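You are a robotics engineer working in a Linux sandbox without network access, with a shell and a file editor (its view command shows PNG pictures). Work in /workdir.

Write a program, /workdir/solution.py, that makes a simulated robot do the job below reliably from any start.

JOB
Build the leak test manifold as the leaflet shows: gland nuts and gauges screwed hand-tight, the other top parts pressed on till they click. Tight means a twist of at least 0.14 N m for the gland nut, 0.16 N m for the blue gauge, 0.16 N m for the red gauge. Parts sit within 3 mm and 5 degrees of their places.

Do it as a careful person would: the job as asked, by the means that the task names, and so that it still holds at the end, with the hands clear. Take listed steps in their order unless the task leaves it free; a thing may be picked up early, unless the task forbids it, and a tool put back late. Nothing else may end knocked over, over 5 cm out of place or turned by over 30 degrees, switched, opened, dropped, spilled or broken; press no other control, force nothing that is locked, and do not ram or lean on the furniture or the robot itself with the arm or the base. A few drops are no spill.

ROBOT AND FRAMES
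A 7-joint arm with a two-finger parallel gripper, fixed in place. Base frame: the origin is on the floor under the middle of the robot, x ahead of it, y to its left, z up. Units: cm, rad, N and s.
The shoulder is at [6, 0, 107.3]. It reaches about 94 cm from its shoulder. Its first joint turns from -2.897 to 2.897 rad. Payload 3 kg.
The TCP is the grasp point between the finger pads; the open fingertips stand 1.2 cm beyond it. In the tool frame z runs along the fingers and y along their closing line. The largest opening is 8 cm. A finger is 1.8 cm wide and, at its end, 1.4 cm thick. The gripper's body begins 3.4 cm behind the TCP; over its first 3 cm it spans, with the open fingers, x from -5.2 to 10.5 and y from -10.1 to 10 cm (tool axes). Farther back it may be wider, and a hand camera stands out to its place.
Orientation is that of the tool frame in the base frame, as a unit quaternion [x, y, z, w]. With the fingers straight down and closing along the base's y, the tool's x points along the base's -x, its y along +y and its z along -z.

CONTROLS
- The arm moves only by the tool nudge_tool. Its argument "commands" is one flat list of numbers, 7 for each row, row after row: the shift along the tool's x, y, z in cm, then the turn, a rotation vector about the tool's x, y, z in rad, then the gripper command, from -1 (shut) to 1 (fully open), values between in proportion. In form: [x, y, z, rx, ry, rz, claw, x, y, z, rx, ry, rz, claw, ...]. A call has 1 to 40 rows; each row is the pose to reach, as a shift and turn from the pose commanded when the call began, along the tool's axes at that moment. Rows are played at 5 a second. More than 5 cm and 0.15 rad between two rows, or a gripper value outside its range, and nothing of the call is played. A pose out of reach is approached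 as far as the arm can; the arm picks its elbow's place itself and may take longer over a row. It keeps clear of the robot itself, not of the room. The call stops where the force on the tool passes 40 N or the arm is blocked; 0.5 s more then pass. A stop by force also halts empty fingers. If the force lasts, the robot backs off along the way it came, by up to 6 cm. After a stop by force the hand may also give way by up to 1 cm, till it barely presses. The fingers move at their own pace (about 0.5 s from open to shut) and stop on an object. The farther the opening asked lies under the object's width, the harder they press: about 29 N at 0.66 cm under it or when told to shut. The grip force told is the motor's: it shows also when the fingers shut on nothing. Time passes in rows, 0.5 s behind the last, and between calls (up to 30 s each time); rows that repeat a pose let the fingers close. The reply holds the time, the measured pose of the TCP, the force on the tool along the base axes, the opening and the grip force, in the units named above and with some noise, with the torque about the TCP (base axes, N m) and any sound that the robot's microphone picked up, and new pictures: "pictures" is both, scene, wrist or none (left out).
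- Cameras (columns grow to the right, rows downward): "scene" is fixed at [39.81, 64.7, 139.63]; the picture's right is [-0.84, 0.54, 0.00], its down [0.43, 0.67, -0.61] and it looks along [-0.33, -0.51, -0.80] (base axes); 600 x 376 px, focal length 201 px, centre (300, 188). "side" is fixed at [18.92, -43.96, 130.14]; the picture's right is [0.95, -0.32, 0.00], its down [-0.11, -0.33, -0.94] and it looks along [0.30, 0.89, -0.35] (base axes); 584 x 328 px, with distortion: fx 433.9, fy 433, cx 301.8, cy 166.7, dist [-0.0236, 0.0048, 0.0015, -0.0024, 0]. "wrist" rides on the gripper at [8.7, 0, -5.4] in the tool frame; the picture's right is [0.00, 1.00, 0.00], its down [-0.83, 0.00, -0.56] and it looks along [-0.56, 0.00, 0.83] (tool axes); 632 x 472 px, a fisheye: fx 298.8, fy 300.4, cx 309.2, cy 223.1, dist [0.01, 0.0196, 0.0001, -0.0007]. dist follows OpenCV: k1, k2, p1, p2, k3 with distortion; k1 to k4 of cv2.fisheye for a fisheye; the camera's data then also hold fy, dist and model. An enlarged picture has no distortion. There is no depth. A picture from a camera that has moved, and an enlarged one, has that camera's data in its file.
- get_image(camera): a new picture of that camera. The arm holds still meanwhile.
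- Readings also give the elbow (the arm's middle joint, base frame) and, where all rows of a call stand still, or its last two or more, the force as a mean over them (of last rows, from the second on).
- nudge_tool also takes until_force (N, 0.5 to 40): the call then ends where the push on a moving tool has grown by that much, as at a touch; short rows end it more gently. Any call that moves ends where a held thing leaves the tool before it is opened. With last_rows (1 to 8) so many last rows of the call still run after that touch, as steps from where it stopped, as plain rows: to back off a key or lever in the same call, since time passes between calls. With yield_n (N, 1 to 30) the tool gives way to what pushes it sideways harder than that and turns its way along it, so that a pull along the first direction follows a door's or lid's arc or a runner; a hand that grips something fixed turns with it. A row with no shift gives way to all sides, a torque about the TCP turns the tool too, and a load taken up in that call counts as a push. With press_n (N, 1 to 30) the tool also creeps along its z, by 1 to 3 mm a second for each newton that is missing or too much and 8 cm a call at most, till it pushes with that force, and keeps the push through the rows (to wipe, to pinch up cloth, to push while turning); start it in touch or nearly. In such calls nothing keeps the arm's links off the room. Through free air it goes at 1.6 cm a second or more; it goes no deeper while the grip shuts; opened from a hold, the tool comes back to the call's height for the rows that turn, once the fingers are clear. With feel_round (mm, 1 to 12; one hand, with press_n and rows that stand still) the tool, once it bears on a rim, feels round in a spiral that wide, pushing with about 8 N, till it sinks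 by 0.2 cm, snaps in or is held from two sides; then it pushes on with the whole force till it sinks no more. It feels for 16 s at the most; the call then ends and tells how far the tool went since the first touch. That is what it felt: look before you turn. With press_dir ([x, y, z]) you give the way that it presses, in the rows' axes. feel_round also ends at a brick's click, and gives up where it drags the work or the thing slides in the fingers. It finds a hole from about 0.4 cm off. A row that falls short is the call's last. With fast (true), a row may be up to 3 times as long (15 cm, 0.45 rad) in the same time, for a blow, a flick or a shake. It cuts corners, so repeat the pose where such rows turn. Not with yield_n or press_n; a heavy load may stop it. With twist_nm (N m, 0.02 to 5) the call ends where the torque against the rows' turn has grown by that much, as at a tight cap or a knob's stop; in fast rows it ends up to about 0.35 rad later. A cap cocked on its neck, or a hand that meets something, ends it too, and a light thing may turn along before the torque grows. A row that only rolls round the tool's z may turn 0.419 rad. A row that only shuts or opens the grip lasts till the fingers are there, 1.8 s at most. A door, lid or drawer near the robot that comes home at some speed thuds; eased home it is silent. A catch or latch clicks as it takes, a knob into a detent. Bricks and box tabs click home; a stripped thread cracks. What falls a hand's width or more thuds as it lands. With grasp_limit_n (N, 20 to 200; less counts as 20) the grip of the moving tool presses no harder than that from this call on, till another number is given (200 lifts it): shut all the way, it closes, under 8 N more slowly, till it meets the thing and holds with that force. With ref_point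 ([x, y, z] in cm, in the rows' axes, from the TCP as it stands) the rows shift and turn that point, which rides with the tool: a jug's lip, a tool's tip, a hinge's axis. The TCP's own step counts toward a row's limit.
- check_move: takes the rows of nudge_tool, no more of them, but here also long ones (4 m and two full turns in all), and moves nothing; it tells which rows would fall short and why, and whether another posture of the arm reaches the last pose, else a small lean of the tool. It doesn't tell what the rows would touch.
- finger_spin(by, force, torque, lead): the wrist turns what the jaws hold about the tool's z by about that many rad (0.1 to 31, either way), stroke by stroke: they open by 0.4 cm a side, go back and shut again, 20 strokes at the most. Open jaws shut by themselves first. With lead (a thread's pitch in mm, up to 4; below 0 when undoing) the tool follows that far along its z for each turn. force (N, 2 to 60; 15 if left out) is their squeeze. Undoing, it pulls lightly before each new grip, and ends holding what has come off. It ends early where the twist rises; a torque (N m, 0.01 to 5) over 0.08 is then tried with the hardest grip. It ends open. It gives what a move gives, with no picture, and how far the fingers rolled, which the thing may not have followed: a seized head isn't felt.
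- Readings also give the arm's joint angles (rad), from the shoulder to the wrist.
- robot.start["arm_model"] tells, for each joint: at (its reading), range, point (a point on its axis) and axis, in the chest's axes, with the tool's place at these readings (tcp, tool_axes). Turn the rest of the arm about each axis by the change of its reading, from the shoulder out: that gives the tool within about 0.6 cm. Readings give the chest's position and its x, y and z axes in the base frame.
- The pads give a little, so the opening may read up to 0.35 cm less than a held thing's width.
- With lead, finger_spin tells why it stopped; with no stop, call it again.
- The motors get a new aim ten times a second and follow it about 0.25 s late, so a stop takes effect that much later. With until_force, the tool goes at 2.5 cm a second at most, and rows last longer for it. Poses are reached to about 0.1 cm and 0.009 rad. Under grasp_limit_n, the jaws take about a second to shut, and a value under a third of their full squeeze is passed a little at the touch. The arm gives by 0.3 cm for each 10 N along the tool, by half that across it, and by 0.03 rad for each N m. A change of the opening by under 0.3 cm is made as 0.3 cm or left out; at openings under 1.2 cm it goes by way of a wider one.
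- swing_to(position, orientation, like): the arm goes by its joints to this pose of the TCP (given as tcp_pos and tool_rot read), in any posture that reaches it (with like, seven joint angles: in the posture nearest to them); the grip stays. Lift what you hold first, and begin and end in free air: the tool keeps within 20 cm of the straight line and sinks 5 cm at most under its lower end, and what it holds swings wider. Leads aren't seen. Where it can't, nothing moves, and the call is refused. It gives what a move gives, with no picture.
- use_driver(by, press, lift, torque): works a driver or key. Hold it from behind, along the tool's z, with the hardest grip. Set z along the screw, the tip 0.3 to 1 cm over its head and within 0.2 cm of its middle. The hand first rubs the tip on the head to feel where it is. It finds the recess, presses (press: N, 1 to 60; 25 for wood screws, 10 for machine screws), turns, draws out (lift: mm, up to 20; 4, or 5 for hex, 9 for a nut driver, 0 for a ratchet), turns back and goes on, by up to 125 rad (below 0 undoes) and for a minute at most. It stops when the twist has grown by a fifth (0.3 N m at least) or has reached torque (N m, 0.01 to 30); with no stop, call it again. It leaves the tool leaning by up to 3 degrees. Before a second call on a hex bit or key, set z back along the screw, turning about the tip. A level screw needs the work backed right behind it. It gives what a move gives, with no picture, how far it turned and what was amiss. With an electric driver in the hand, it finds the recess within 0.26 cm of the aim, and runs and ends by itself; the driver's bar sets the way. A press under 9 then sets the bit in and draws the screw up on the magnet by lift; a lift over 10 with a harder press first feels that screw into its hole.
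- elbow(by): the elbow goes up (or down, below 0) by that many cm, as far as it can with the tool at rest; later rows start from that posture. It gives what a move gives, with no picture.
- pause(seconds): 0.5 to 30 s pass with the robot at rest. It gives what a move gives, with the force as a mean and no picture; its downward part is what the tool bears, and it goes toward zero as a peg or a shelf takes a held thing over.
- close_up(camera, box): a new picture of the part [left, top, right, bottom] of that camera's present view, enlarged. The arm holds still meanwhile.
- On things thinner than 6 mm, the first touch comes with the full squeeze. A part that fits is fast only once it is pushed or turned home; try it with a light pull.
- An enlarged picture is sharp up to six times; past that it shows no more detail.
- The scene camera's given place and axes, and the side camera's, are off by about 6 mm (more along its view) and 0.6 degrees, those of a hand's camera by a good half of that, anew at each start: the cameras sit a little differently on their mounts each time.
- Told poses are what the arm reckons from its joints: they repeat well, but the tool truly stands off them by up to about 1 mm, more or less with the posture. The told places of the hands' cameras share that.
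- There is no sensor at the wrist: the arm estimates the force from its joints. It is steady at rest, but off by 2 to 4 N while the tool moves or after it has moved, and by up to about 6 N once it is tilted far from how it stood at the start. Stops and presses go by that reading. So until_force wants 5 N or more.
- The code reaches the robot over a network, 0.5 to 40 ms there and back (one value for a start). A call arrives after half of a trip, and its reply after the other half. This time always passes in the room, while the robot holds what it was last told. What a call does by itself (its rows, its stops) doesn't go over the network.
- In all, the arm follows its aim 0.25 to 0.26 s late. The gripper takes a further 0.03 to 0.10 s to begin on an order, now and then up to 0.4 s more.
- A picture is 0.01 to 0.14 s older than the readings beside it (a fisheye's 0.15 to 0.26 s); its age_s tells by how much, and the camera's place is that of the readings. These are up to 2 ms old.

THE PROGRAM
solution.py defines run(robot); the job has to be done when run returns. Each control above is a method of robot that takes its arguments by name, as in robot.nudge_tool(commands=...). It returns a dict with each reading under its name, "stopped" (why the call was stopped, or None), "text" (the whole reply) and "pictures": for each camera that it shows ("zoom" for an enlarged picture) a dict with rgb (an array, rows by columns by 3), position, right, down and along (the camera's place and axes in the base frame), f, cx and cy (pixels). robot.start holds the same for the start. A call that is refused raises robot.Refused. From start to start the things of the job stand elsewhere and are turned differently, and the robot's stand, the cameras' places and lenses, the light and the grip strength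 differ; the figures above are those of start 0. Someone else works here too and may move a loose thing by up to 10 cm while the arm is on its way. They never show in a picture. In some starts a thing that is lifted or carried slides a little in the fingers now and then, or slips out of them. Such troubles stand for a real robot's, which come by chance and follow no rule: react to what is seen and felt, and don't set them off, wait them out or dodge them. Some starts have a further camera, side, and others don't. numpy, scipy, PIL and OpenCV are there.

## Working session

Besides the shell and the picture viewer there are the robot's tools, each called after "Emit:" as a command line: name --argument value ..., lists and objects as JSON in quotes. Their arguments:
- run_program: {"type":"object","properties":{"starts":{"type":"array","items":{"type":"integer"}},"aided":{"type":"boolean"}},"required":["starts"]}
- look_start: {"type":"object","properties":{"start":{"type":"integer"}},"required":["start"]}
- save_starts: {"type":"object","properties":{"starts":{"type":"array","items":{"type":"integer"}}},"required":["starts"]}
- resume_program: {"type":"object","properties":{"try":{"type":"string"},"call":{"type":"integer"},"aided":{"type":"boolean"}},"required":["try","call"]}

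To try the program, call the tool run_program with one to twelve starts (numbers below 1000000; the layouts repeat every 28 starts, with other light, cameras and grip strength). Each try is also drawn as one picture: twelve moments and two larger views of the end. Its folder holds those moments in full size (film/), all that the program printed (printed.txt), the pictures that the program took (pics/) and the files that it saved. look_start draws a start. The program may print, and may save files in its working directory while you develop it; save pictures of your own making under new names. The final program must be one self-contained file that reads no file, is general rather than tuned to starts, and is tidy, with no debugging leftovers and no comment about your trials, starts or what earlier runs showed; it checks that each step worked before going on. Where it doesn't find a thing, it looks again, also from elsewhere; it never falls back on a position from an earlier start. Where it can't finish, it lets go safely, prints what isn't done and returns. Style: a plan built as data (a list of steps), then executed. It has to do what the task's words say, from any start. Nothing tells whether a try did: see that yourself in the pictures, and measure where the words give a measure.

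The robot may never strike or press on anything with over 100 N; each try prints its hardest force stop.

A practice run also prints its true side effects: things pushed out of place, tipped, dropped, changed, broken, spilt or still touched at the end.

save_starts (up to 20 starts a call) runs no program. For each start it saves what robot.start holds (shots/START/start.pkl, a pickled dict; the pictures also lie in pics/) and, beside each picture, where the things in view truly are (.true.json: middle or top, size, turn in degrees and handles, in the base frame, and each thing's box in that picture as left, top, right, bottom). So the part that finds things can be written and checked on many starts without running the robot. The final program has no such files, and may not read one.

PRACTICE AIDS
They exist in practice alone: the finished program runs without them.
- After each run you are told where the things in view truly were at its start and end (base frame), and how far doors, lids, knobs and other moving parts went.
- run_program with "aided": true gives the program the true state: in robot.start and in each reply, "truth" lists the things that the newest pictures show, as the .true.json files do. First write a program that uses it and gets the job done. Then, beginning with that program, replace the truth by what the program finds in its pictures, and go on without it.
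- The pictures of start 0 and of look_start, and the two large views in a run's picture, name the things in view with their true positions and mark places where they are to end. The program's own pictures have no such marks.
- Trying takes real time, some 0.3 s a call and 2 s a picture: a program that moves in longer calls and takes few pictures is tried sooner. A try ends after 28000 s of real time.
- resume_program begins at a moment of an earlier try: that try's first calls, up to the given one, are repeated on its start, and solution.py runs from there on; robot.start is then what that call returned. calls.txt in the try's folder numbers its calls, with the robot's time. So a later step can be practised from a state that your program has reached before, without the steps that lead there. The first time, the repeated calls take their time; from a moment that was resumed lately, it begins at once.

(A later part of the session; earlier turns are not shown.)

```bash
cd /workdir && cat dev/p0_geometry.py dev/p1_arm.py dev/p2_find.py dev/p3_room.py
```

```text
from functools import cached_property

import cv2
import numpy as np
from scipy import ndimage
from scipy.optimize import least_squares
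from scipy.spatial import ConvexHull
from scipy.spatial.transform import Rotation

UP = np.array([0.0, 0.0, 1.0])
LEVEL = np.eye(3)[:2]
BENCH = 84.0
MAT = BENCH + 0.2
PLATE = MAT + 4.4
TIP = 1.15


def unit(v):
    v = np.asarray(v, float)
    return v / np.maximum(np.linalg.norm(v, axis=-1, keepdims=True), 1e-9)


def dot(a, b):
    return np.sum(a * b, axis=-1)


def turn(vector):
    """Rotation matrix of a rotation vector."""
    return Rotation.from_rotvec(vector).as_matrix()


def heading(angle):
    return np.array([np.cos(angle), np.sin(angle), 0.0])


def wrap(angle, period=2 * np.pi):
    return (angle + period / 2) % period - period / 2


def angle_between(a, b):
    return np.arccos(np.clip(dot(unit(a), unit(b)), -1.0, 1.0))


def swing(a, b):
    """The shortest rotation vector that takes direction a to direction b."""
    return unit(np.cross(a, b)) * angle_between(a, b)


def hand_down(yaw, lean=0.0):
    """Tool axes with the camera looking toward yaw; lean > 0 lifts the camera's side."""
    c, s = np.cos(yaw), np.sin(yaw)
    return np.array([[-c, -s, 0.0], [-s, c, 0.0], [0.0, 0.0, -1.0]]) @ turn([0.0, lean, 0.0])


class View:
    """A picture with its camera; mount corrects the told place of the hand's camera."""

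    def __init__(self, picture, mount=None):
        self.picture = picture
        self.rgb = picture["rgb"]
        self.set_mount(np.zeros(6) if mount is None else mount)

    def set_mount(self, mount):
        told = np.array([self.picture[k] for k in ("right", "down", "along")], float).T
        self.mount = mount
        self.origin = np.asarray(self.picture["position"], float) + told @ mount[:3]
        self.axes = told @ turn(mount[3:])

    @cached_property
    def shade(self):
        return cv2.GaussianBlur(self.rgb.astype(np.float32) + 12, (0, 0), 0.8)

    def pixel(self, point):
        """The size of a pixel at this point."""
        return max((point - self.origin) @ self.axes[:, 2], 1.0) / self.picture["f"]

    def shrunk(self, factor):
        size = np.maximum(np.round(np.array(self.rgb.shape[1::-1]) * min(factor, 1.0)), 2).astype(int)
        kx, ky = size / self.rgb.shape[1::-1]
        pic = self.picture
        return View(dict(pic, rgb=cv2.resize(self.rgb, tuple(size), interpolation=cv2.INTER_AREA),
                         f=pic["f"] * kx, fy=pic.get("fy", pic["f"]) * ky,
                         cx=(pic["cx"] + 0.5) * kx - 0.5, cy=(pic["cy"] + 0.5) * ky - 0.5), self.mount)

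    def slide(self, point, pixel, ways):
        """The point moved along two ways till it is seen at this pixel."""
        for _ in range(4):
            seen = self.project(point + np.vstack([np.zeros(3), 0.01 * ways]))
            point = point + np.linalg.lstsq((seen[1:] - seen[0]).T / 0.01, pixel - seen[0], rcond=None)[0] @ ways
        return point

    def project(self, points):
        pic = self.picture
        q = (np.asarray(points, float) - self.origin) @ self.axes
        depth = np.maximum(q[..., 2], 1e-3)
        x, y = q[..., 0] / depth, q[..., 1] / depth
        r2 = x * x + y * y
        if pic.get("model") == "fisheye":
            r = np.sqrt(r2) + 1e-9
            t = np.arctan(r)
            scale = t * np.polyval([*pic["dist"][::-1], 1.0], t * t) / r
            x, y = x * scale, y * scale
        elif "dist" in pic:
            k1, k2, p1, p2, k3 = pic["dist"]
            scale = np.polyval([k3, k2, k1, 1.0], np.minimum(r2, 2.0))
            x, y = (x * scale + 2 * p1 * x * y + p2 * (r2 + 2 * x * x),
                    y * scale + p1 * (r2 + 2 * y * y) + 2 * p2 * x * y)
        return np.stack([x * pic["f"] + pic["cx"], y * pic.get("fy", pic["f"]) + pic["cy"]], -1)

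    def sees(self, points, margin=1.0):
        pixels = self.project(points)
        size = np.array(self.rgb.shape[1::-1])
        ahead = unit(points - self.origin) @ self.axes[:, 2] > 0.35
        return ahead & np.all((pixels > margin) & (pixels < size - 1 - margin), axis=-1)


class Frame:
    """A place and a turn about the vertical."""

    def __init__(self, place, yaw):
        self.place, self.yaw, self.axes = np.array(place, float), yaw, turn(yaw * UP)

    def at(self, points):
        return self.place + np.asarray(points, float) @ self.axes.T

    def local(self, points):
        return (points - self.place) @ self.axes

    def moved(self, change):
        return Frame(self.place + [change[0], change[1], 0.0], self.yaw + change[2])


class Arm:
    """The robot's moves, given as poses of the TCP in the base frame."""

    def __init__(self, robot):
        self.robot = robot
        self.state = robot.start
        self.opening = 8.0
        self.mount = np.zeros(6)
        model = robot.start["arm_model"]
        points, axes = np.array(model["point"]), np.array(model["axis"])
        tool = np.array(model["tool_axes"]).T
        self.shoulder = points[0] + robot.start["chest position"]
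        self.upper = np.linalg.norm(points[3] - points[1])
        self.fore = np.linalg.norm(points[4] - points[3])
        self.fore_skew = angle_between(points[4] - points[3], axes[4])
        wrist = (points[5] - model["tcp"]) @ tool
        self.hand_length, self.wrist_offset = -wrist[2], np.hypot(wrist[0], wrist[1])
        self.roll_zero = wrap(model["at"][6] - np.arctan2(-wrist[1], wrist[0]))
        self.ranges = np.array(model["range"])
        self.lens = robot.start["pictures"]["wrist"]
        camera = View(self.lens)
        self.camera_at = (camera.origin - self.position) @ tool
        self.camera_axes = tool.T @ camera.axes

    @property
    def position(self):
        return np.array(self.state["tcp_pos"], float)

    @property
    def axes(self):
        return Rotation.from_quat(self.state["tool_rot"]).as_matrix()

    def posture(self, position, axes):
        """Elbow-up posture for poses: elbow, wrist, stretch left, wrist bend and wrist roll."""
        z = axes[..., 2]
        fore_axis = unit(position - self.hand_length * z - self.shoulder)
        for _ in range(5):
            back = -unit(fore_axis - dot(fore_axis, z)[..., None] * z)
            wrist = position - self.hand_length * z + self.wrist_offset * back
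            span = np.linalg.norm(wrist - self.shoulder, axis=-1)
            out = unit(wrist - self.shoulder)
            over = unit(UP - out[..., 2:] * out)
            cosine = (span ** 2 + self.fore ** 2 - self.upper ** 2) / (2 * span * self.fore)
            dip = np.arccos(np.clip(cosine, -1.0, 1.0))[..., None]
            elbow = wrist - self.fore * (np.cos(dip) * out - np.sin(dip) * over)
            fore_axis = np.cos(dip + self.fore_skew) * out - np.sin(dip + self.fore_skew) * over
        roll = self.roll_zero + np.arctan2(-dot(back, axes[..., 1]), dot(back, axes[..., 0]))
        middle = self.ranges[6].mean()
        return dict(elbow=elbow, wrist=wrist, stretch=self.upper + self.fore - span, span=span,
                    bend=angle_between(fore_axis, z), roll=middle + wrap(roll - middle))

    def nudge(self, rows, **options):
        claw = self.opening / 4.0 - 1.0
        flat = [float(v) for row in rows for v in (*row, claw)]
        self.state = self.robot.nudge_tool(commands=flat, **options)
        return self.state

    def rows(self, poses):
        """Poses as shifts and turns from the present one."""
        p0, r0 = self.position, self.axes
        return [[*((p - p0) @ r0), *Rotation.from_matrix(r0.T @ r).as_rotvec()] for p, r in poses]

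    def path(self, position, axes, step):
        """Poses to a goal; far goals are reached round the shoulder, with the wrist's roll in its range."""
        p0, r0 = self.position, self.axes
        lean = swing(r0[:, 2], axes[:, 2])
        rest = (turn(lean) @ r0).T @ axes
        spin = np.arctan2(rest[1, 0], rest[0, 0])
        a, b = p0 - self.shoulder, position - self.shoulder
        sweep = wrap(np.arctan2(b[1], b[0]) - np.arctan2(a[1], a[0]))
        rolled = self.posture(position, axes)["roll"] - self.state["joint angles"][6]
        spin += 2 * np.pi * np.round((rolled - sweep - spin) / (2 * np.pi))
        length = max(np.linalg.norm(b - a), abs(sweep) * max(np.hypot(*a[:2]), np.hypot(*b[:2])))
        count = int(np.ceil(max(length / step, np.hypot(np.linalg.norm(lean), spin) / 0.13, 1)))
        poses = []
        for t in np.arange(1, count + 1) / count:
            p = p0 + t * (position - p0)
            if abs(sweep) > 0.3:
                radius = (1 - t) * np.hypot(*a[:2]) + t * np.hypot(*b[:2])
                p[:2] = (self.shoulder + radius * heading(np.arctan2(a[1], a[0]) + t * sweep))[:2]
            poses.append((p, turn(t * lean) @ r0 @ turn([0.0, 0.0, t * spin])))
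        return poses

    def move(self, position, axes=None, step=3.5, rest=0, **options):
        poses = self.path(np.asarray(position, float), self.axes if axes is None else axes, step)
        poses += poses[-1:] * rest
        for first in range(0, len(poses), 20):
            self.nudge(self.rows(poses[first:first + 20]), **options)
            if self.state["stopped"]:
                break
        return self.state

    def camera(self):
        """The hand's camera where it is told to be now, without a picture."""
        axes = self.axes @ self.camera_axes
        return View(dict(self.lens, position=self.position + self.axes @ self.camera_at,
                         right=axes[:, 0], down=axes[:, 1], along=axes[:, 2]), self.mount)

    def look(self):
        return View(self.robot.get_image(camera="wrist")["pictures"]["wrist"], self.mount)

    def zoom(self, points, margin=6.0):
        """An enlarged picture that holds these points."""
        pixels = self.camera().project(points).reshape(-1, 2)
        size = np.array(self.lens["rgb"].shape[1::-1])
        half = np.clip(np.ptp(pixels, axis=0).max() / 2 + margin, size[0] / 12, size[1] / 2 - 1)
        middle = np.clip((pixels.min(0) + pixels.max(0)) / 2, half, size - half)
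        box = [int(round(v)) for v in (*(middle - half), *(middle + half))]
        return View(self.robot.close_up(camera="wrist", box=box)["pictures"]["zoom"], self.mount)


def sample(image, pixels):
    """An image's values at an array of pixel positions."""
    flat = np.clip(pixels.reshape(-1, 2), -9, 9999).astype(np.float32)
    padded = np.resize(flat, (len(flat) // 1024 + 1, 1024, 2))
    values = cv2.remap(image, padded, None, cv2.INTER_LINEAR, borderMode=cv2.BORDER_REPLICATE)
    return values.reshape(-1, *image.shape[2:])[:len(flat)].reshape(pixels.shape[:-1] + image.shape[2:])


def band(value, low, high, soft):
    """1 between low and high, fading to 0 over soft."""
    return np.clip(np.minimum(value - low, high - value) / soft + 1.0, 0.0, 1.0)


def colour_classes(rgb):
    """How much each pixel looks like each material."""
    hue, sat, val = np.moveaxis(cv2.cvtColor(rgb.astype(np.float32) / 255, cv2.COLOR_RGB2HSV), -1, 0)
    hue = np.where(hue > 300, hue - 360, hue)
    return dict(mat=band(hue, 2, 28, 8) * band(sat, 0.22, 0.6, 0.1) * band(val, 0.1, 0.55, 0.1),
                wood=band(hue, 22, 42, 6) * band(sat, 0.28, 0.62, 0.1) * band(val, 0.6, 1, 0.12),
                blue=band(hue, 195, 235, 15) * band(sat, 0.6, 1, 0.2) * band(val, 0.1, 1, 0.05),
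                plain=band(sat, 0, 0.2, 0.12))


def ground_grid(centre, half, step, height):
    ticks = np.arange(-half, half + step / 2, step)
    x, y = np.meshgrid(centre[0] + ticks, centre[1] + ticks, indexing="ij")
    return np.stack([x, y, np.full_like(x, height)], -1)


def box_kernel(half, yaw, step, size):
    grid = ground_grid((0, 0), size, step, 0) @ turn([0, 0, yaw])
    return (band(grid[..., 0], -half[0], half[0], step) * band(grid[..., 1], -half[1], half[1], step)).astype(np.float32)


def spot_manifold(views, centre, half, step):
    """The place that looks most like a grey block with a blue foot on the brown mat: score, place, yaw."""
    grid = ground_grid(centre, half, step, BENCH + 2.0)
    maps = []
    for view in views:
        seen = view.sees(grid)
        classes = colour_classes(sample(view.rgb, view.project(grid)))
        maps.append({name: (value * seen).astype(np.float32) for name, value in classes.items()})
    best = (-np.inf, None, None)
    for yaw in np.arange(0, np.pi, step / 12):
        inner, foot, outer = (box_kernel(h, yaw, step, 24) for h in ((11.5, 3.5), (15.5, 7.0), (21.0, 11.0)))
        inner, foot, outer = (k / k.sum() for k in (inner, foot - inner, outer - foot))
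        score = 0.0
        for m in maps:
            plate, blue, mat = (cv2.filter2D(image, -1, kernel, borderType=cv2.BORDER_CONSTANT) for image, kernel in (
                (m["plain"] + m["blue"] / 2 - m["mat"] - m["wood"], inner), (m["blue"], foot), (m["mat"], outer)))
            score = score + np.maximum(plate, 0) * np.sqrt(np.clip(blue, 0, 0.25)) * np.maximum(mat, 0)
        at = np.unravel_index(score.argmax(), score.shape)
        best = max(best, (score[at], grid[at], yaw), key=lambda found: found[0])
    return best


class Solid:
    """A box with three half sizes, or a cylinder round its third axis with two."""

    def __init__(self, centre, axes, half):
        self.centre, self.axes, self.half = np.asarray(centre, float), axes, np.asarray(half, float)
        self.extent = np.abs(axes) @ self.half[[0, -2, -1]]

    def skin(self, margin=0.0):
        """Points on the solid's edges, grown by a margin."""
        half = self.half + margin
        if len(half) == 2:
            points = np.vstack([circle(UP * side * half[1], half[0], 16)[:, 0] for side in (-1, 1)])
        else:
            points = lattice(*np.c_[-half, half], 6.0)
        return self.centre + points @ self.axes.T

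    def gap(self, points):
        q = np.abs((points - self.centre) @ self.axes)
        if len(self.half) == 2:
            q = np.stack([np.hypot(q[..., 0], q[..., 1]), q[..., 2]], -1)
        q = q - self.half
        return np.linalg.norm(np.maximum(q, 0), axis=-1) + np.minimum(q.max(-1), 0)


def gap_to(solids, points, cap=3.0):
    """Each point's distance to the nearest solid, counted up to cap."""
    flat = points.reshape(-1, 3)
    gaps = np.full(len(flat), cap)
    low, high = flat.min(0), flat.max(0)
    for solid in solids:
        first, last = solid.centre - solid.extent - cap, solid.centre + solid.extent + cap
        if np.all(first < high) and np.all(last > low):
            near = np.flatnonzero(flat[:, 2] < last[2])
            near = near[np.all(np.abs(flat[near, :2] - solid.centre[:2]) < solid.extent[:2] + cap, axis=1)]
            gaps[near] = np.minimum(gaps[near], solid.gap(flat[near]))
    return gaps.reshape(points.shape[:-1])


def lattice(xs, ys, zs, step):
    """Points on the faces of a box."""
    ticks = [np.linspace(a, b, int(np.ceil(abs(b - a) / step)) + 1) for a, b in (xs, ys, zs)]
    points = np.stack(np.meshgrid(*ticks), -1).reshape(-1, 3)
    return points[np.any(np.isclose(points, points.min(0)) | np.isclose(points, points.max(0)), axis=1)]


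HAND_BODY = np.vstack([lattice((-2.2, 2.2), (-10.2, 10.2), (-3.4, -3.4), 1.3),
                       lattice((-2.8, 2.8), (-10.2, 10.2), (-10.5, -6.0), 2.8),
                       lattice((-5.2, -5.2), (-3.0, 3.0), (-8.5, -4.7), 2.0),
                       lattice((-1.3, 1.3), (-1.4, 1.4), (-1.2, 1.2), 1.4) @ turn([0, 0.59, 0]) + [9.6, 0, -6.7],
                       lattice((4.0, 7.0), (-1.4, 1.4), (-6.5, -6.5), 1.5)])
FINGER = np.vstack([lattice((-0.9, 0.9), (0.0, 1.4), (0.0, TIP), 0.6),
                    lattice((-0.9, 0.9), (0.0, 1.6), (-0.7, -0.7), 0.9),
                    lattice((-1.0, 1.0), (0.3, 2.1), (-1.5, -1.5), 1.0),
                    lattice((-1.1, 1.1), (0.8, 2.6), (-2.4, -2.4), 1.1)])


def fingers(opening):
    one = FINGER + [0.0, opening / 2, 0.0]
    return np.vstack([one, one * [1, -1, 1]])


def placed(points, positions, axes):
    """Points of the tool frame at each of some poses."""
    return positions[:, None] + points @ np.swapaxes(axes, 1, 2)
```

```bash
cd /workdir && cat dev/p4_fit.py dev/p5_parts.py
```

```text
def circle(centre, radius, count=32):
    """A level circle as pairs of close points, which give its place and direction."""
    angles = np.linspace(0, 2 * np.pi, count, endpoint=False)[:, None] + [0.0, 0.01]
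    return np.asarray(centre, float) + radius * np.stack([np.cos(angles), np.sin(angles), 0 * angles], -1)


def outline(corners, count=24):
    """A polygon's sides as pairs of close points."""
    corners = np.asarray(corners, float)
    along = (np.linspace(0.08, 0.92, count)[:, None] + [0.0, 0.001])[..., None]
    return np.concatenate([a + along * (b - a) for a, b in zip(corners, np.roll(corners, 1, 0))])


def rectangle(u, v, height=0.0):
    return np.array([[-u, -v, height], [u, -v, height], [u, v, height], [-u, v, height]])


def edge_strength(view, blur):
    slopes = [cv2.Sobel(np.log(view.shade), -1, dx, 1 - dx, scale=0.125) for dx in (0, 1)]
    return cv2.GaussianBlur(np.minimum(np.linalg.norm(np.dstack(slopes), axis=-1) / 0.15, 1.0), (0, 0), blur)


def find_edges(view, curve, reach):
    """For each point of a curve the nearest strong edge across it: pixel, normal and weight."""
    pixels = view.project(curve)
    normals = unit(pixels[:, 1] - pixels[:, 0])[:, ::-1] * [1, -1]
    steps = np.arange(-reach - 1, reach + 1.01, 0.5)
    profile = sample(view.shade, pixels[:, :1] + steps[:, None] * normals[:, None])
    slope = np.linalg.norm((profile[:, 2:] - profile[:, :-2]) / profile.mean(1, keepdims=True), axis=-1)
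    peaks = slope[:, 1:-1] * (slope[:, 1:-1] >= np.maximum(slope[:, 2:], slope[:, :-2]))
    best = (np.sqrt(peaks) * np.exp(-0.5 * (steps[2:-2] / reach) ** 2)).argmax(1)
    rows = np.arange(len(best))
    before, top, after = (slope[rows, best + k] for k in range(3))
    shift = steps[2:-2][best] + 0.25 * np.clip((after - before) / (2 * top - before - after + 1e-9), -1, 1)
    weight = np.clip(peaks[rows, best] / 0.1 - 0.2, 0, 1) * view.sees(curve[:, 0], reach)
    return pixels[:, 0] + shift[:, None] * normals, normals, weight


def edge_misses(view, curve, edges):
    pixels, normals, weight = edges
    return dot(view.project(curve[:, 0]) - pixels, normals) * weight


def edge_support(view, curve, within=1.0):
    """The share of a curve that lies on edges of the picture."""
    edges = find_edges(view, curve, 3 * within)
    return np.mean(edges[2] * (np.abs(edge_misses(view, curve, (*edges[:2], 1.0))) < within))


def solve(misses, guess, scale):
    return least_squares(misses, guess, loss="cauchy", f_scale=scale, x_scale="jac", max_nfev=12).x


def search_frame(views, tests, frame, spans, step):
    """The frame nearby in which the tests' points fall on the highest values of their images."""
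    length = max(np.abs(points).max() for _, points in tests)
    shifts = lattice((-spans[0], spans[0]), (-spans[1], spans[1]), (0, 0), step) @ frame.axes.T
    best = (-np.inf, frame)
    for change in np.linspace(-spans[2], spans[2], 2 * int(np.ceil(spans[2] * length / step / 2)) + 1):
        turned = frame.moved([0, 0, change])
        score = 0.0
        for images, points in tests:
            spread = shifts[:, None] + turned.at(points)
            for view, image in zip(views, images):
                score = score + (sample(image, view.project(spread)) * view.sees(spread)).mean(1) / len(views)
        best = max(best, (score.max(), Frame(frame.place + shifts[score.argmax()], turned.yaw)), key=lambda b: b[0])
    return best


def fit_frame(views, curve, frame, reaches):
    for reach in reaches:
        edges = [find_edges(view, frame.at(curve), reach) for view in views]
        frame = frame.moved(solve(lambda change: np.concatenate([
            edge_misses(view, frame.moved(change).at(curve), found) for view, found in zip(views, edges)]),
            np.zeros(3), max(0.5, reach / 5)))
    return frame


VALVES = [(-9.0, -2.8, 0.75), (0.0, -2.8, 0.75), (9.0, -2.8, 0.75)]
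VENT_PORT, STRAINER_PORT = (4.5, -2.8, 0.0), (0.0, 2.8, 0.5)
GAUGE_PORTS = [(-5.8, 2.8, 0.0), (5.8, 2.8, 0.0)]
NIPPLES = [(-11.3, 2.8, 1.5), (11.3, 2.8, 1.5)]
MANIFOLD_EDGES = np.concatenate(
    [circle(at, radius) for at in VALVES for radius in (0.78, 1.03)] + [circle(at, 0.65) for at in GAUGE_PORTS]
    + [circle(STRAINER_PORT, 0.99), circle(STRAINER_PORT, 1.2), circle(VENT_PORT, 0.5)]
    + [circle(NIPPLES[0], 0.53), circle(NIPPLES[1], 0.67), outline(rectangle(13.07, 5.2))])


def match_manifold(view, frame, span):
    """The manifold's frame as this picture shows it, and how well it fits."""
    pixel = view.pixel(frame.place)
    tests = [([edge_strength(view, 0.12 / pixel)], MANIFOLD_EDGES[::4, 0])]
    frame = max((search_frame([view], tests, Frame([*frame.place[:2], PLATE + rise], frame.yaw),
                              (span, span, span / 20), 0.25) for rise in span * np.array([-0.3, 0, 0.3])),
                key=lambda found: found[0])[1]
    frame = fit_frame([view], MANIFOLD_EDGES, frame, np.maximum(np.array([0.2, 0.12, 0.1]) / pixel, 1.5))
    return edge_support(view, frame.at(MANIFOLD_EDGES), max(0.06 / pixel, 0.7)), frame


def calibrate(views, frame):
    """The hand camera's mount and the manifold's frame that agree with all these pictures."""
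    def misses(x):
        for view in views:
            view.set_mount(x[:6])
        curve = frame.moved(x[6:]).at(MANIFOLD_EDGES)
        return np.concatenate([edge_misses(view, curve, found) for view, found in zip(views, edges)]
                              + [x[:3], 50 * x[3:6]])

    x = np.zeros(9)
    for span in (2.0, 1.0, 0.5, 0, 0, 0):
        frames = [match_manifold(view, frame.moved(x[6:]), span)[1] if span else frame.moved(x[6:]) for view in views]
        edges = [find_edges(view, own.at(MANIFOLD_EDGES), 3 if span else 2) for view, own in zip(views, frames)]
        x = solve(misses, x, max(0.5, 3 * span))
        misses(x)
    return x[:6], frame.moved(x[6:])


RACK = (3.5, 10.5, 1.6)
LEAFLET = (21.0, 29.7)
LEAFLET_LEAN = turn([np.pi / 2 - 0.49, 0.0, 0.0])


def whiteness(view):
    """How much each pixel looks white, less how much it looks like bench or mat."""
    classes = colour_classes(view.rgb)
    white = classes["plain"] * band(view.rgb.max(-1), 120, 255, 50)
    return (white - classes["wood"] - classes["mat"]).astype(np.float32)


def find_white(views, border, frame, spans):
    """How well and where a white flat thing fits; border(margin) is its outline, grown by the margin."""
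    images = [whiteness(view) for view in views]
    for step, spans in ((1.2, spans), (0.4, (1.6, 1.6, 0.1)), (0.15, (0.9, 0.9, 0.02))):
        tests = [(images, border(-0.2 - step / 2)[::2, 0]), ([-image for image in images], border(0.3 + step)[::2, 0])]
        score, frame = search_frame(views, tests, frame, spans, step)
    return score, fit_frame(views, border(0.0), frame, (2, 2))


def find_rack(views, manifold):
    return find_white(views, lambda margin: outline(rectangle(RACK[0] + margin, RACK[1] + margin, RACK[2])),
                      Frame([*manifold.at([26, 0, 0])[:2], MAT], manifold.yaw), (8, 10, 0.4))


def find_leaflet(views, manifold):
    def foot(margin):
        sides = outline(rectangle(LEAFLET[0] + margin, 3.0 + margin) + [0, 3.0, 0])
        return sides[sides[:, 0, 1] < 5.9 + margin] @ LEAFLET_LEAN.T

    return find_white(views, foot, Frame([*manifold.at([0, 20, 0])[:2], BENCH], manifold.yaw), (16, 11, 0.4))


class Kind:
    """A part's shape: its outline from the middle of its foot to the middle of its top.

    Each entry is (radius, height, material of the piece that ends there); hexagonal pieces have "hex" added.
    """

    def __init__(self, name, key, entries, tilts=(0, 90, 180)):
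        self.name, self.key, self.tilts = name, key, np.radians(tilts)
        self.profile = np.array([(0.0, 0.0)] + [entry[:2] for entry in entries])
        self.materials = [entry[2] for entry in entries]
        hexagonal = np.array([len(entry) > 3 for entry in entries])
        self.hexagonal = np.r_[hexagonal, False] | np.r_[False, hexagonal]
        self.radius, self.height = self.profile.max(0)
        self.size = np.hypot(self.radius, self.height / 2)
        angles = np.linspace(0, 2 * np.pi, 36, endpoint=False)[:, None] + [0.0, 0.01]
        radii = self.profile[:, :1, None] / np.where(self.hexagonal[:, None, None], np.cos(wrap(angles, np.pi / 3)), 1)
        heights = self.profile[:, 1:, None] - self.height / 2 + 0 * radii
        self.rims = np.stack([radii * np.cos(angles), radii * np.sin(angles), heights], -1)

    def rest_height(self, tilt):
        """How high the middle is when the part rests with this tilt."""
        radii, heights = self.profile.T
        return np.max(radii * abs(np.sin(tilt)) - (heights - self.height / 2) * np.cos(tilt))


def gauge(colour):
    return Kind(colour + " gauge", colour, [
        (0.6, 0, "brass"), (0.6, 0.9, "brass side"), (0.7, 0.9, "brass"), (0.7, 1.9, "brass side"), (2.3, 1.9, colour),
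        (2.6, 2.2, colour), (2.6, 4.25, colour), (2.5, 4.36, colour), (2.22, 4.36, colour), (2.2, 4.2, colour),
        (0, 4.2, "white")], (0, 46, 90, 180))


def coupler(colour, radius):
    return Kind(colour + " coupler", colour, [
        (radius - 0.55, 0, "hole"), (radius, 0, "steel side"), (radius, 1.6, "steel side"), (radius - 0.04, 1.6, "steel side"),
        (radius - 0.04, 3.65, colour), (radius - 0.3, 3.9, colour), (0.53, 3.9, colour), (0.53, 4.6, "brass side"),
        (0, 4.6, "brass")], (0, 90))


def handwheel(colour):
    return Kind(colour + " handwheel", colour, [
        (0.42, 0, "hole"), (0.85, 0, colour), (0.85, 0.8, colour), (1.7, 0.8, colour), (1.7, 1.8, colour),
        (1.5, 1.98, colour), (0.47, 1.98, colour), (0, 2.0, "steel")], (0, 45, 90, 180))


SEAT = Kind("valve seat", "white", [
    (0.3, 0, "hole"), (0.7, 0, "white"), (0.7, 1.2, "white side"), (0.3, 1.2, "white"), (0, 1.2, "hole")], (0, 90))
SPINDLE = Kind("valve spindle", "steel", [
    (0.7, 0, "steel"), (0.7, 0.6, "steel side"), (0.7, 0.85, "black"), (0.7, 1.4, "steel side"), (0.39, 1.4, "steel"),
    (0.39, 3.3, "steel side"), (0.29, 3.4, "steel"), (0, 3.4, "steel")], (0, 90))
NUT = Kind("gland nut", "brass", [
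    (0.9, 0, "hole"), (1.3, 0, "brass"), (1.3, 1.4, "brass side", "hex"), (0.45, 1.4, "brass"), (0, 1.4, "hole")])
STRAINER = Kind("gauze strainer", "brass", [
    (0.9, 0, "brass"), (0.9, 2.05, "gauze"), (0.9, 2.2, "brass side"), (0.72, 2.2, "brass"), (0, 2.2, "inside")])
VENT = Kind("safety vent", "green", [
    (0.45, 0, "brass"), (0.45, 0.9, "brass side"), (0.75, 0.9, "brass side"), (0.75, 1.75, "brass side", "hex"),
    (0.73, 1.75, "brass side"), (0.73, 3.55, "green"), (0.58, 3.7, "green"), (0, 3.7, "green")])
RING = Kind("sight ring", "black", [
    (1.25, 0, "hole"), (1.62, 0, "black"), (1.62, 1.4, "black"), (0.95, 1.4, "black"), (0, 1.4, "glass")])
GAUGES = [gauge("blue"), gauge("red")]
COUPLERS = [coupler("blue", 1.2), coupler("red", 1.35)]
HANDWHEELS = [handwheel("blue"), handwheel("yellow"), handwheel("red")]
KINDS = [SEAT, SPINDLE, NUT, STRAINER, VENT, RING, *GAUGES, *COUPLERS, *HANDWHEELS]


class Part:
    """A part with its middle and its axes, of which the third runs from foot to top."""

    def __init__(self, kind, centre, axes, quality=0.0):
        self.kind, self.centre, self.axes, self.quality = kind, np.asarray(centre, float), axes, quality

    @property
    def tilt(self):
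        return angle_between(self.axes[:, 2], UP)

    def at(self, points):
        return self.centre + points @ self.axes.T

    def moved(self, shift, rotation=(0, 0, 0)):
        return Part(self.kind, self.centre + shift, turn(rotation) @ self.axes, self.quality)

    def carried(self, position, axes):
        """A part given in the tool frame, with the tool at this pose."""
        return Part(self.kind, position + axes @ self.centre, axes @ self.axes, self.quality)

    def in_tool(self, position, axes):
        return self.carried(-position @ axes, axes.T)

    def solids(self):
        kind = self.kind
        radii = np.linalg.norm(kind.rims[..., 0, :2], axis=-1).max(1)
        heights = kind.profile[:, 1] - kind.height / 2
        return [Solid(self.at(UP * (heights[k] + heights[k + 1]) / 2), self.axes,
                      (max(radii[k:k + 2]), abs(heights[k + 1] - heights[k]) / 2))
                for k in range(len(radii) - 1) if heights[k + 1] > heights[k] + 0.05]

    def paint(self, view, corner, shape):
        """A picture of which piece of the outline (from 1 on) is seen at each pixel."""
        rims = np.round((view.project(self.at(self.kind.rims[:, :, 0])) - corner) * 16).astype(np.int32)
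        level = (view.origin - self.centre) @ self.axes[:, 2] + self.kind.height / 2
        below = self.kind.profile[:-1, 1] + self.kind.profile[1:, 1] < 2 * level
        canvas = np.zeros(shape, np.uint8)
        for k in [*np.flatnonzero(below), *np.flatnonzero(~below)[::-1]]:
            cv2.fillConvexPoly(canvas, cv2.convexHull(rims[k:k + 2].reshape(-1, 2)), int(k) + 1, shift=4)
        return canvas

    def edges(self, view, hidden=None):
        """The rims and outlines that the picture should show, in the part's own frame."""
        rims = self.kind.rims
        eye = (view.origin - self.centre) @ self.axes
        sideways = (rims[:, :, 0, :2] @ [-eye[1], eye[0]]) / (eye[:2] @ eye[:2] - rims[:, :, 0, :2] @ eye[:2] + 1e-6)
        curves, owners = [rims[1:-1].reshape(-1, 2, 3)], [np.repeat(np.arange(1, len(rims) - 1), 36)]
        for k in np.flatnonzero(np.diff(self.kind.profile[:, 1]) > 0.2):
            if np.hypot(*eye[:2]) > 1.5 * self.kind.radius:
                for side in (sideways[k].argmin(), sideways[k].argmax()):
                    count = int(np.linalg.norm(rims[k + 1, side, 0] - rims[k, side, 0]) * 8) + 1
                    curves.append(outline(rims[k:k + 2, side, 0], count)[:count])
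                    owners.append(np.full(count, k + 0.5))
        curve, owners = np.concatenate(curves), np.concatenate(owners)
        pixels = view.project(self.at(curve))
        across = 1.5 * unit(pixels[:, 1] - pixels[:, 0])[:, ::-1] * [1, -1]
        pieces = self.paint(view, 0, view.rgb.shape[:2])
        one, other = (sample(pieces, np.round(pixels[:, 0] + way * across)) for way in (-1, 1))
        seen = (one != other) & (np.minimum(np.abs(one - 0.5 - owners), np.abs(other - 0.5 - owners)) < 0.6)
        if hidden is not None:
            seen &= sample(hidden.astype(np.uint8), pixels[:, 0]) == 0
        return curve[seen & view.sees(self.at(curve[:, 0]), 3)]


def fit_part(view, part, hidden, loose, reaches):
    """The part moved onto the picture's edges; loose tells how freely it may shift and turn on each axis."""
    pixel, change = view.pixel(part.centre), np.zeros(6)
    for reach in np.maximum(np.array(reaches) / pixel, 1.5):
        curve = part.moved(change[:3], change[3:]).edges(view, hidden)
        if len(curve) < 12:
            break
        edges = find_edges(view, part.moved(change[:3], change[3:]).at(curve), reach)
        scale = max(0.5, reach / 4)
        change = solve(lambda x: np.r_[edge_misses(view, part.moved(x[:3], x[3:]).at(curve), edges) / scale,
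                                       np.tile(0.5 * x / loose, 8)], change, 1.0)
    return part.moved(change[:3], change[3:])


def part_support(view, part, hidden, within):
    curve = part.edges(view, hidden)
    return edge_support(view, part.at(curve), max(within / view.pixel(part.centre), 0.6)) if len(curve) > 12 else 0.0
```

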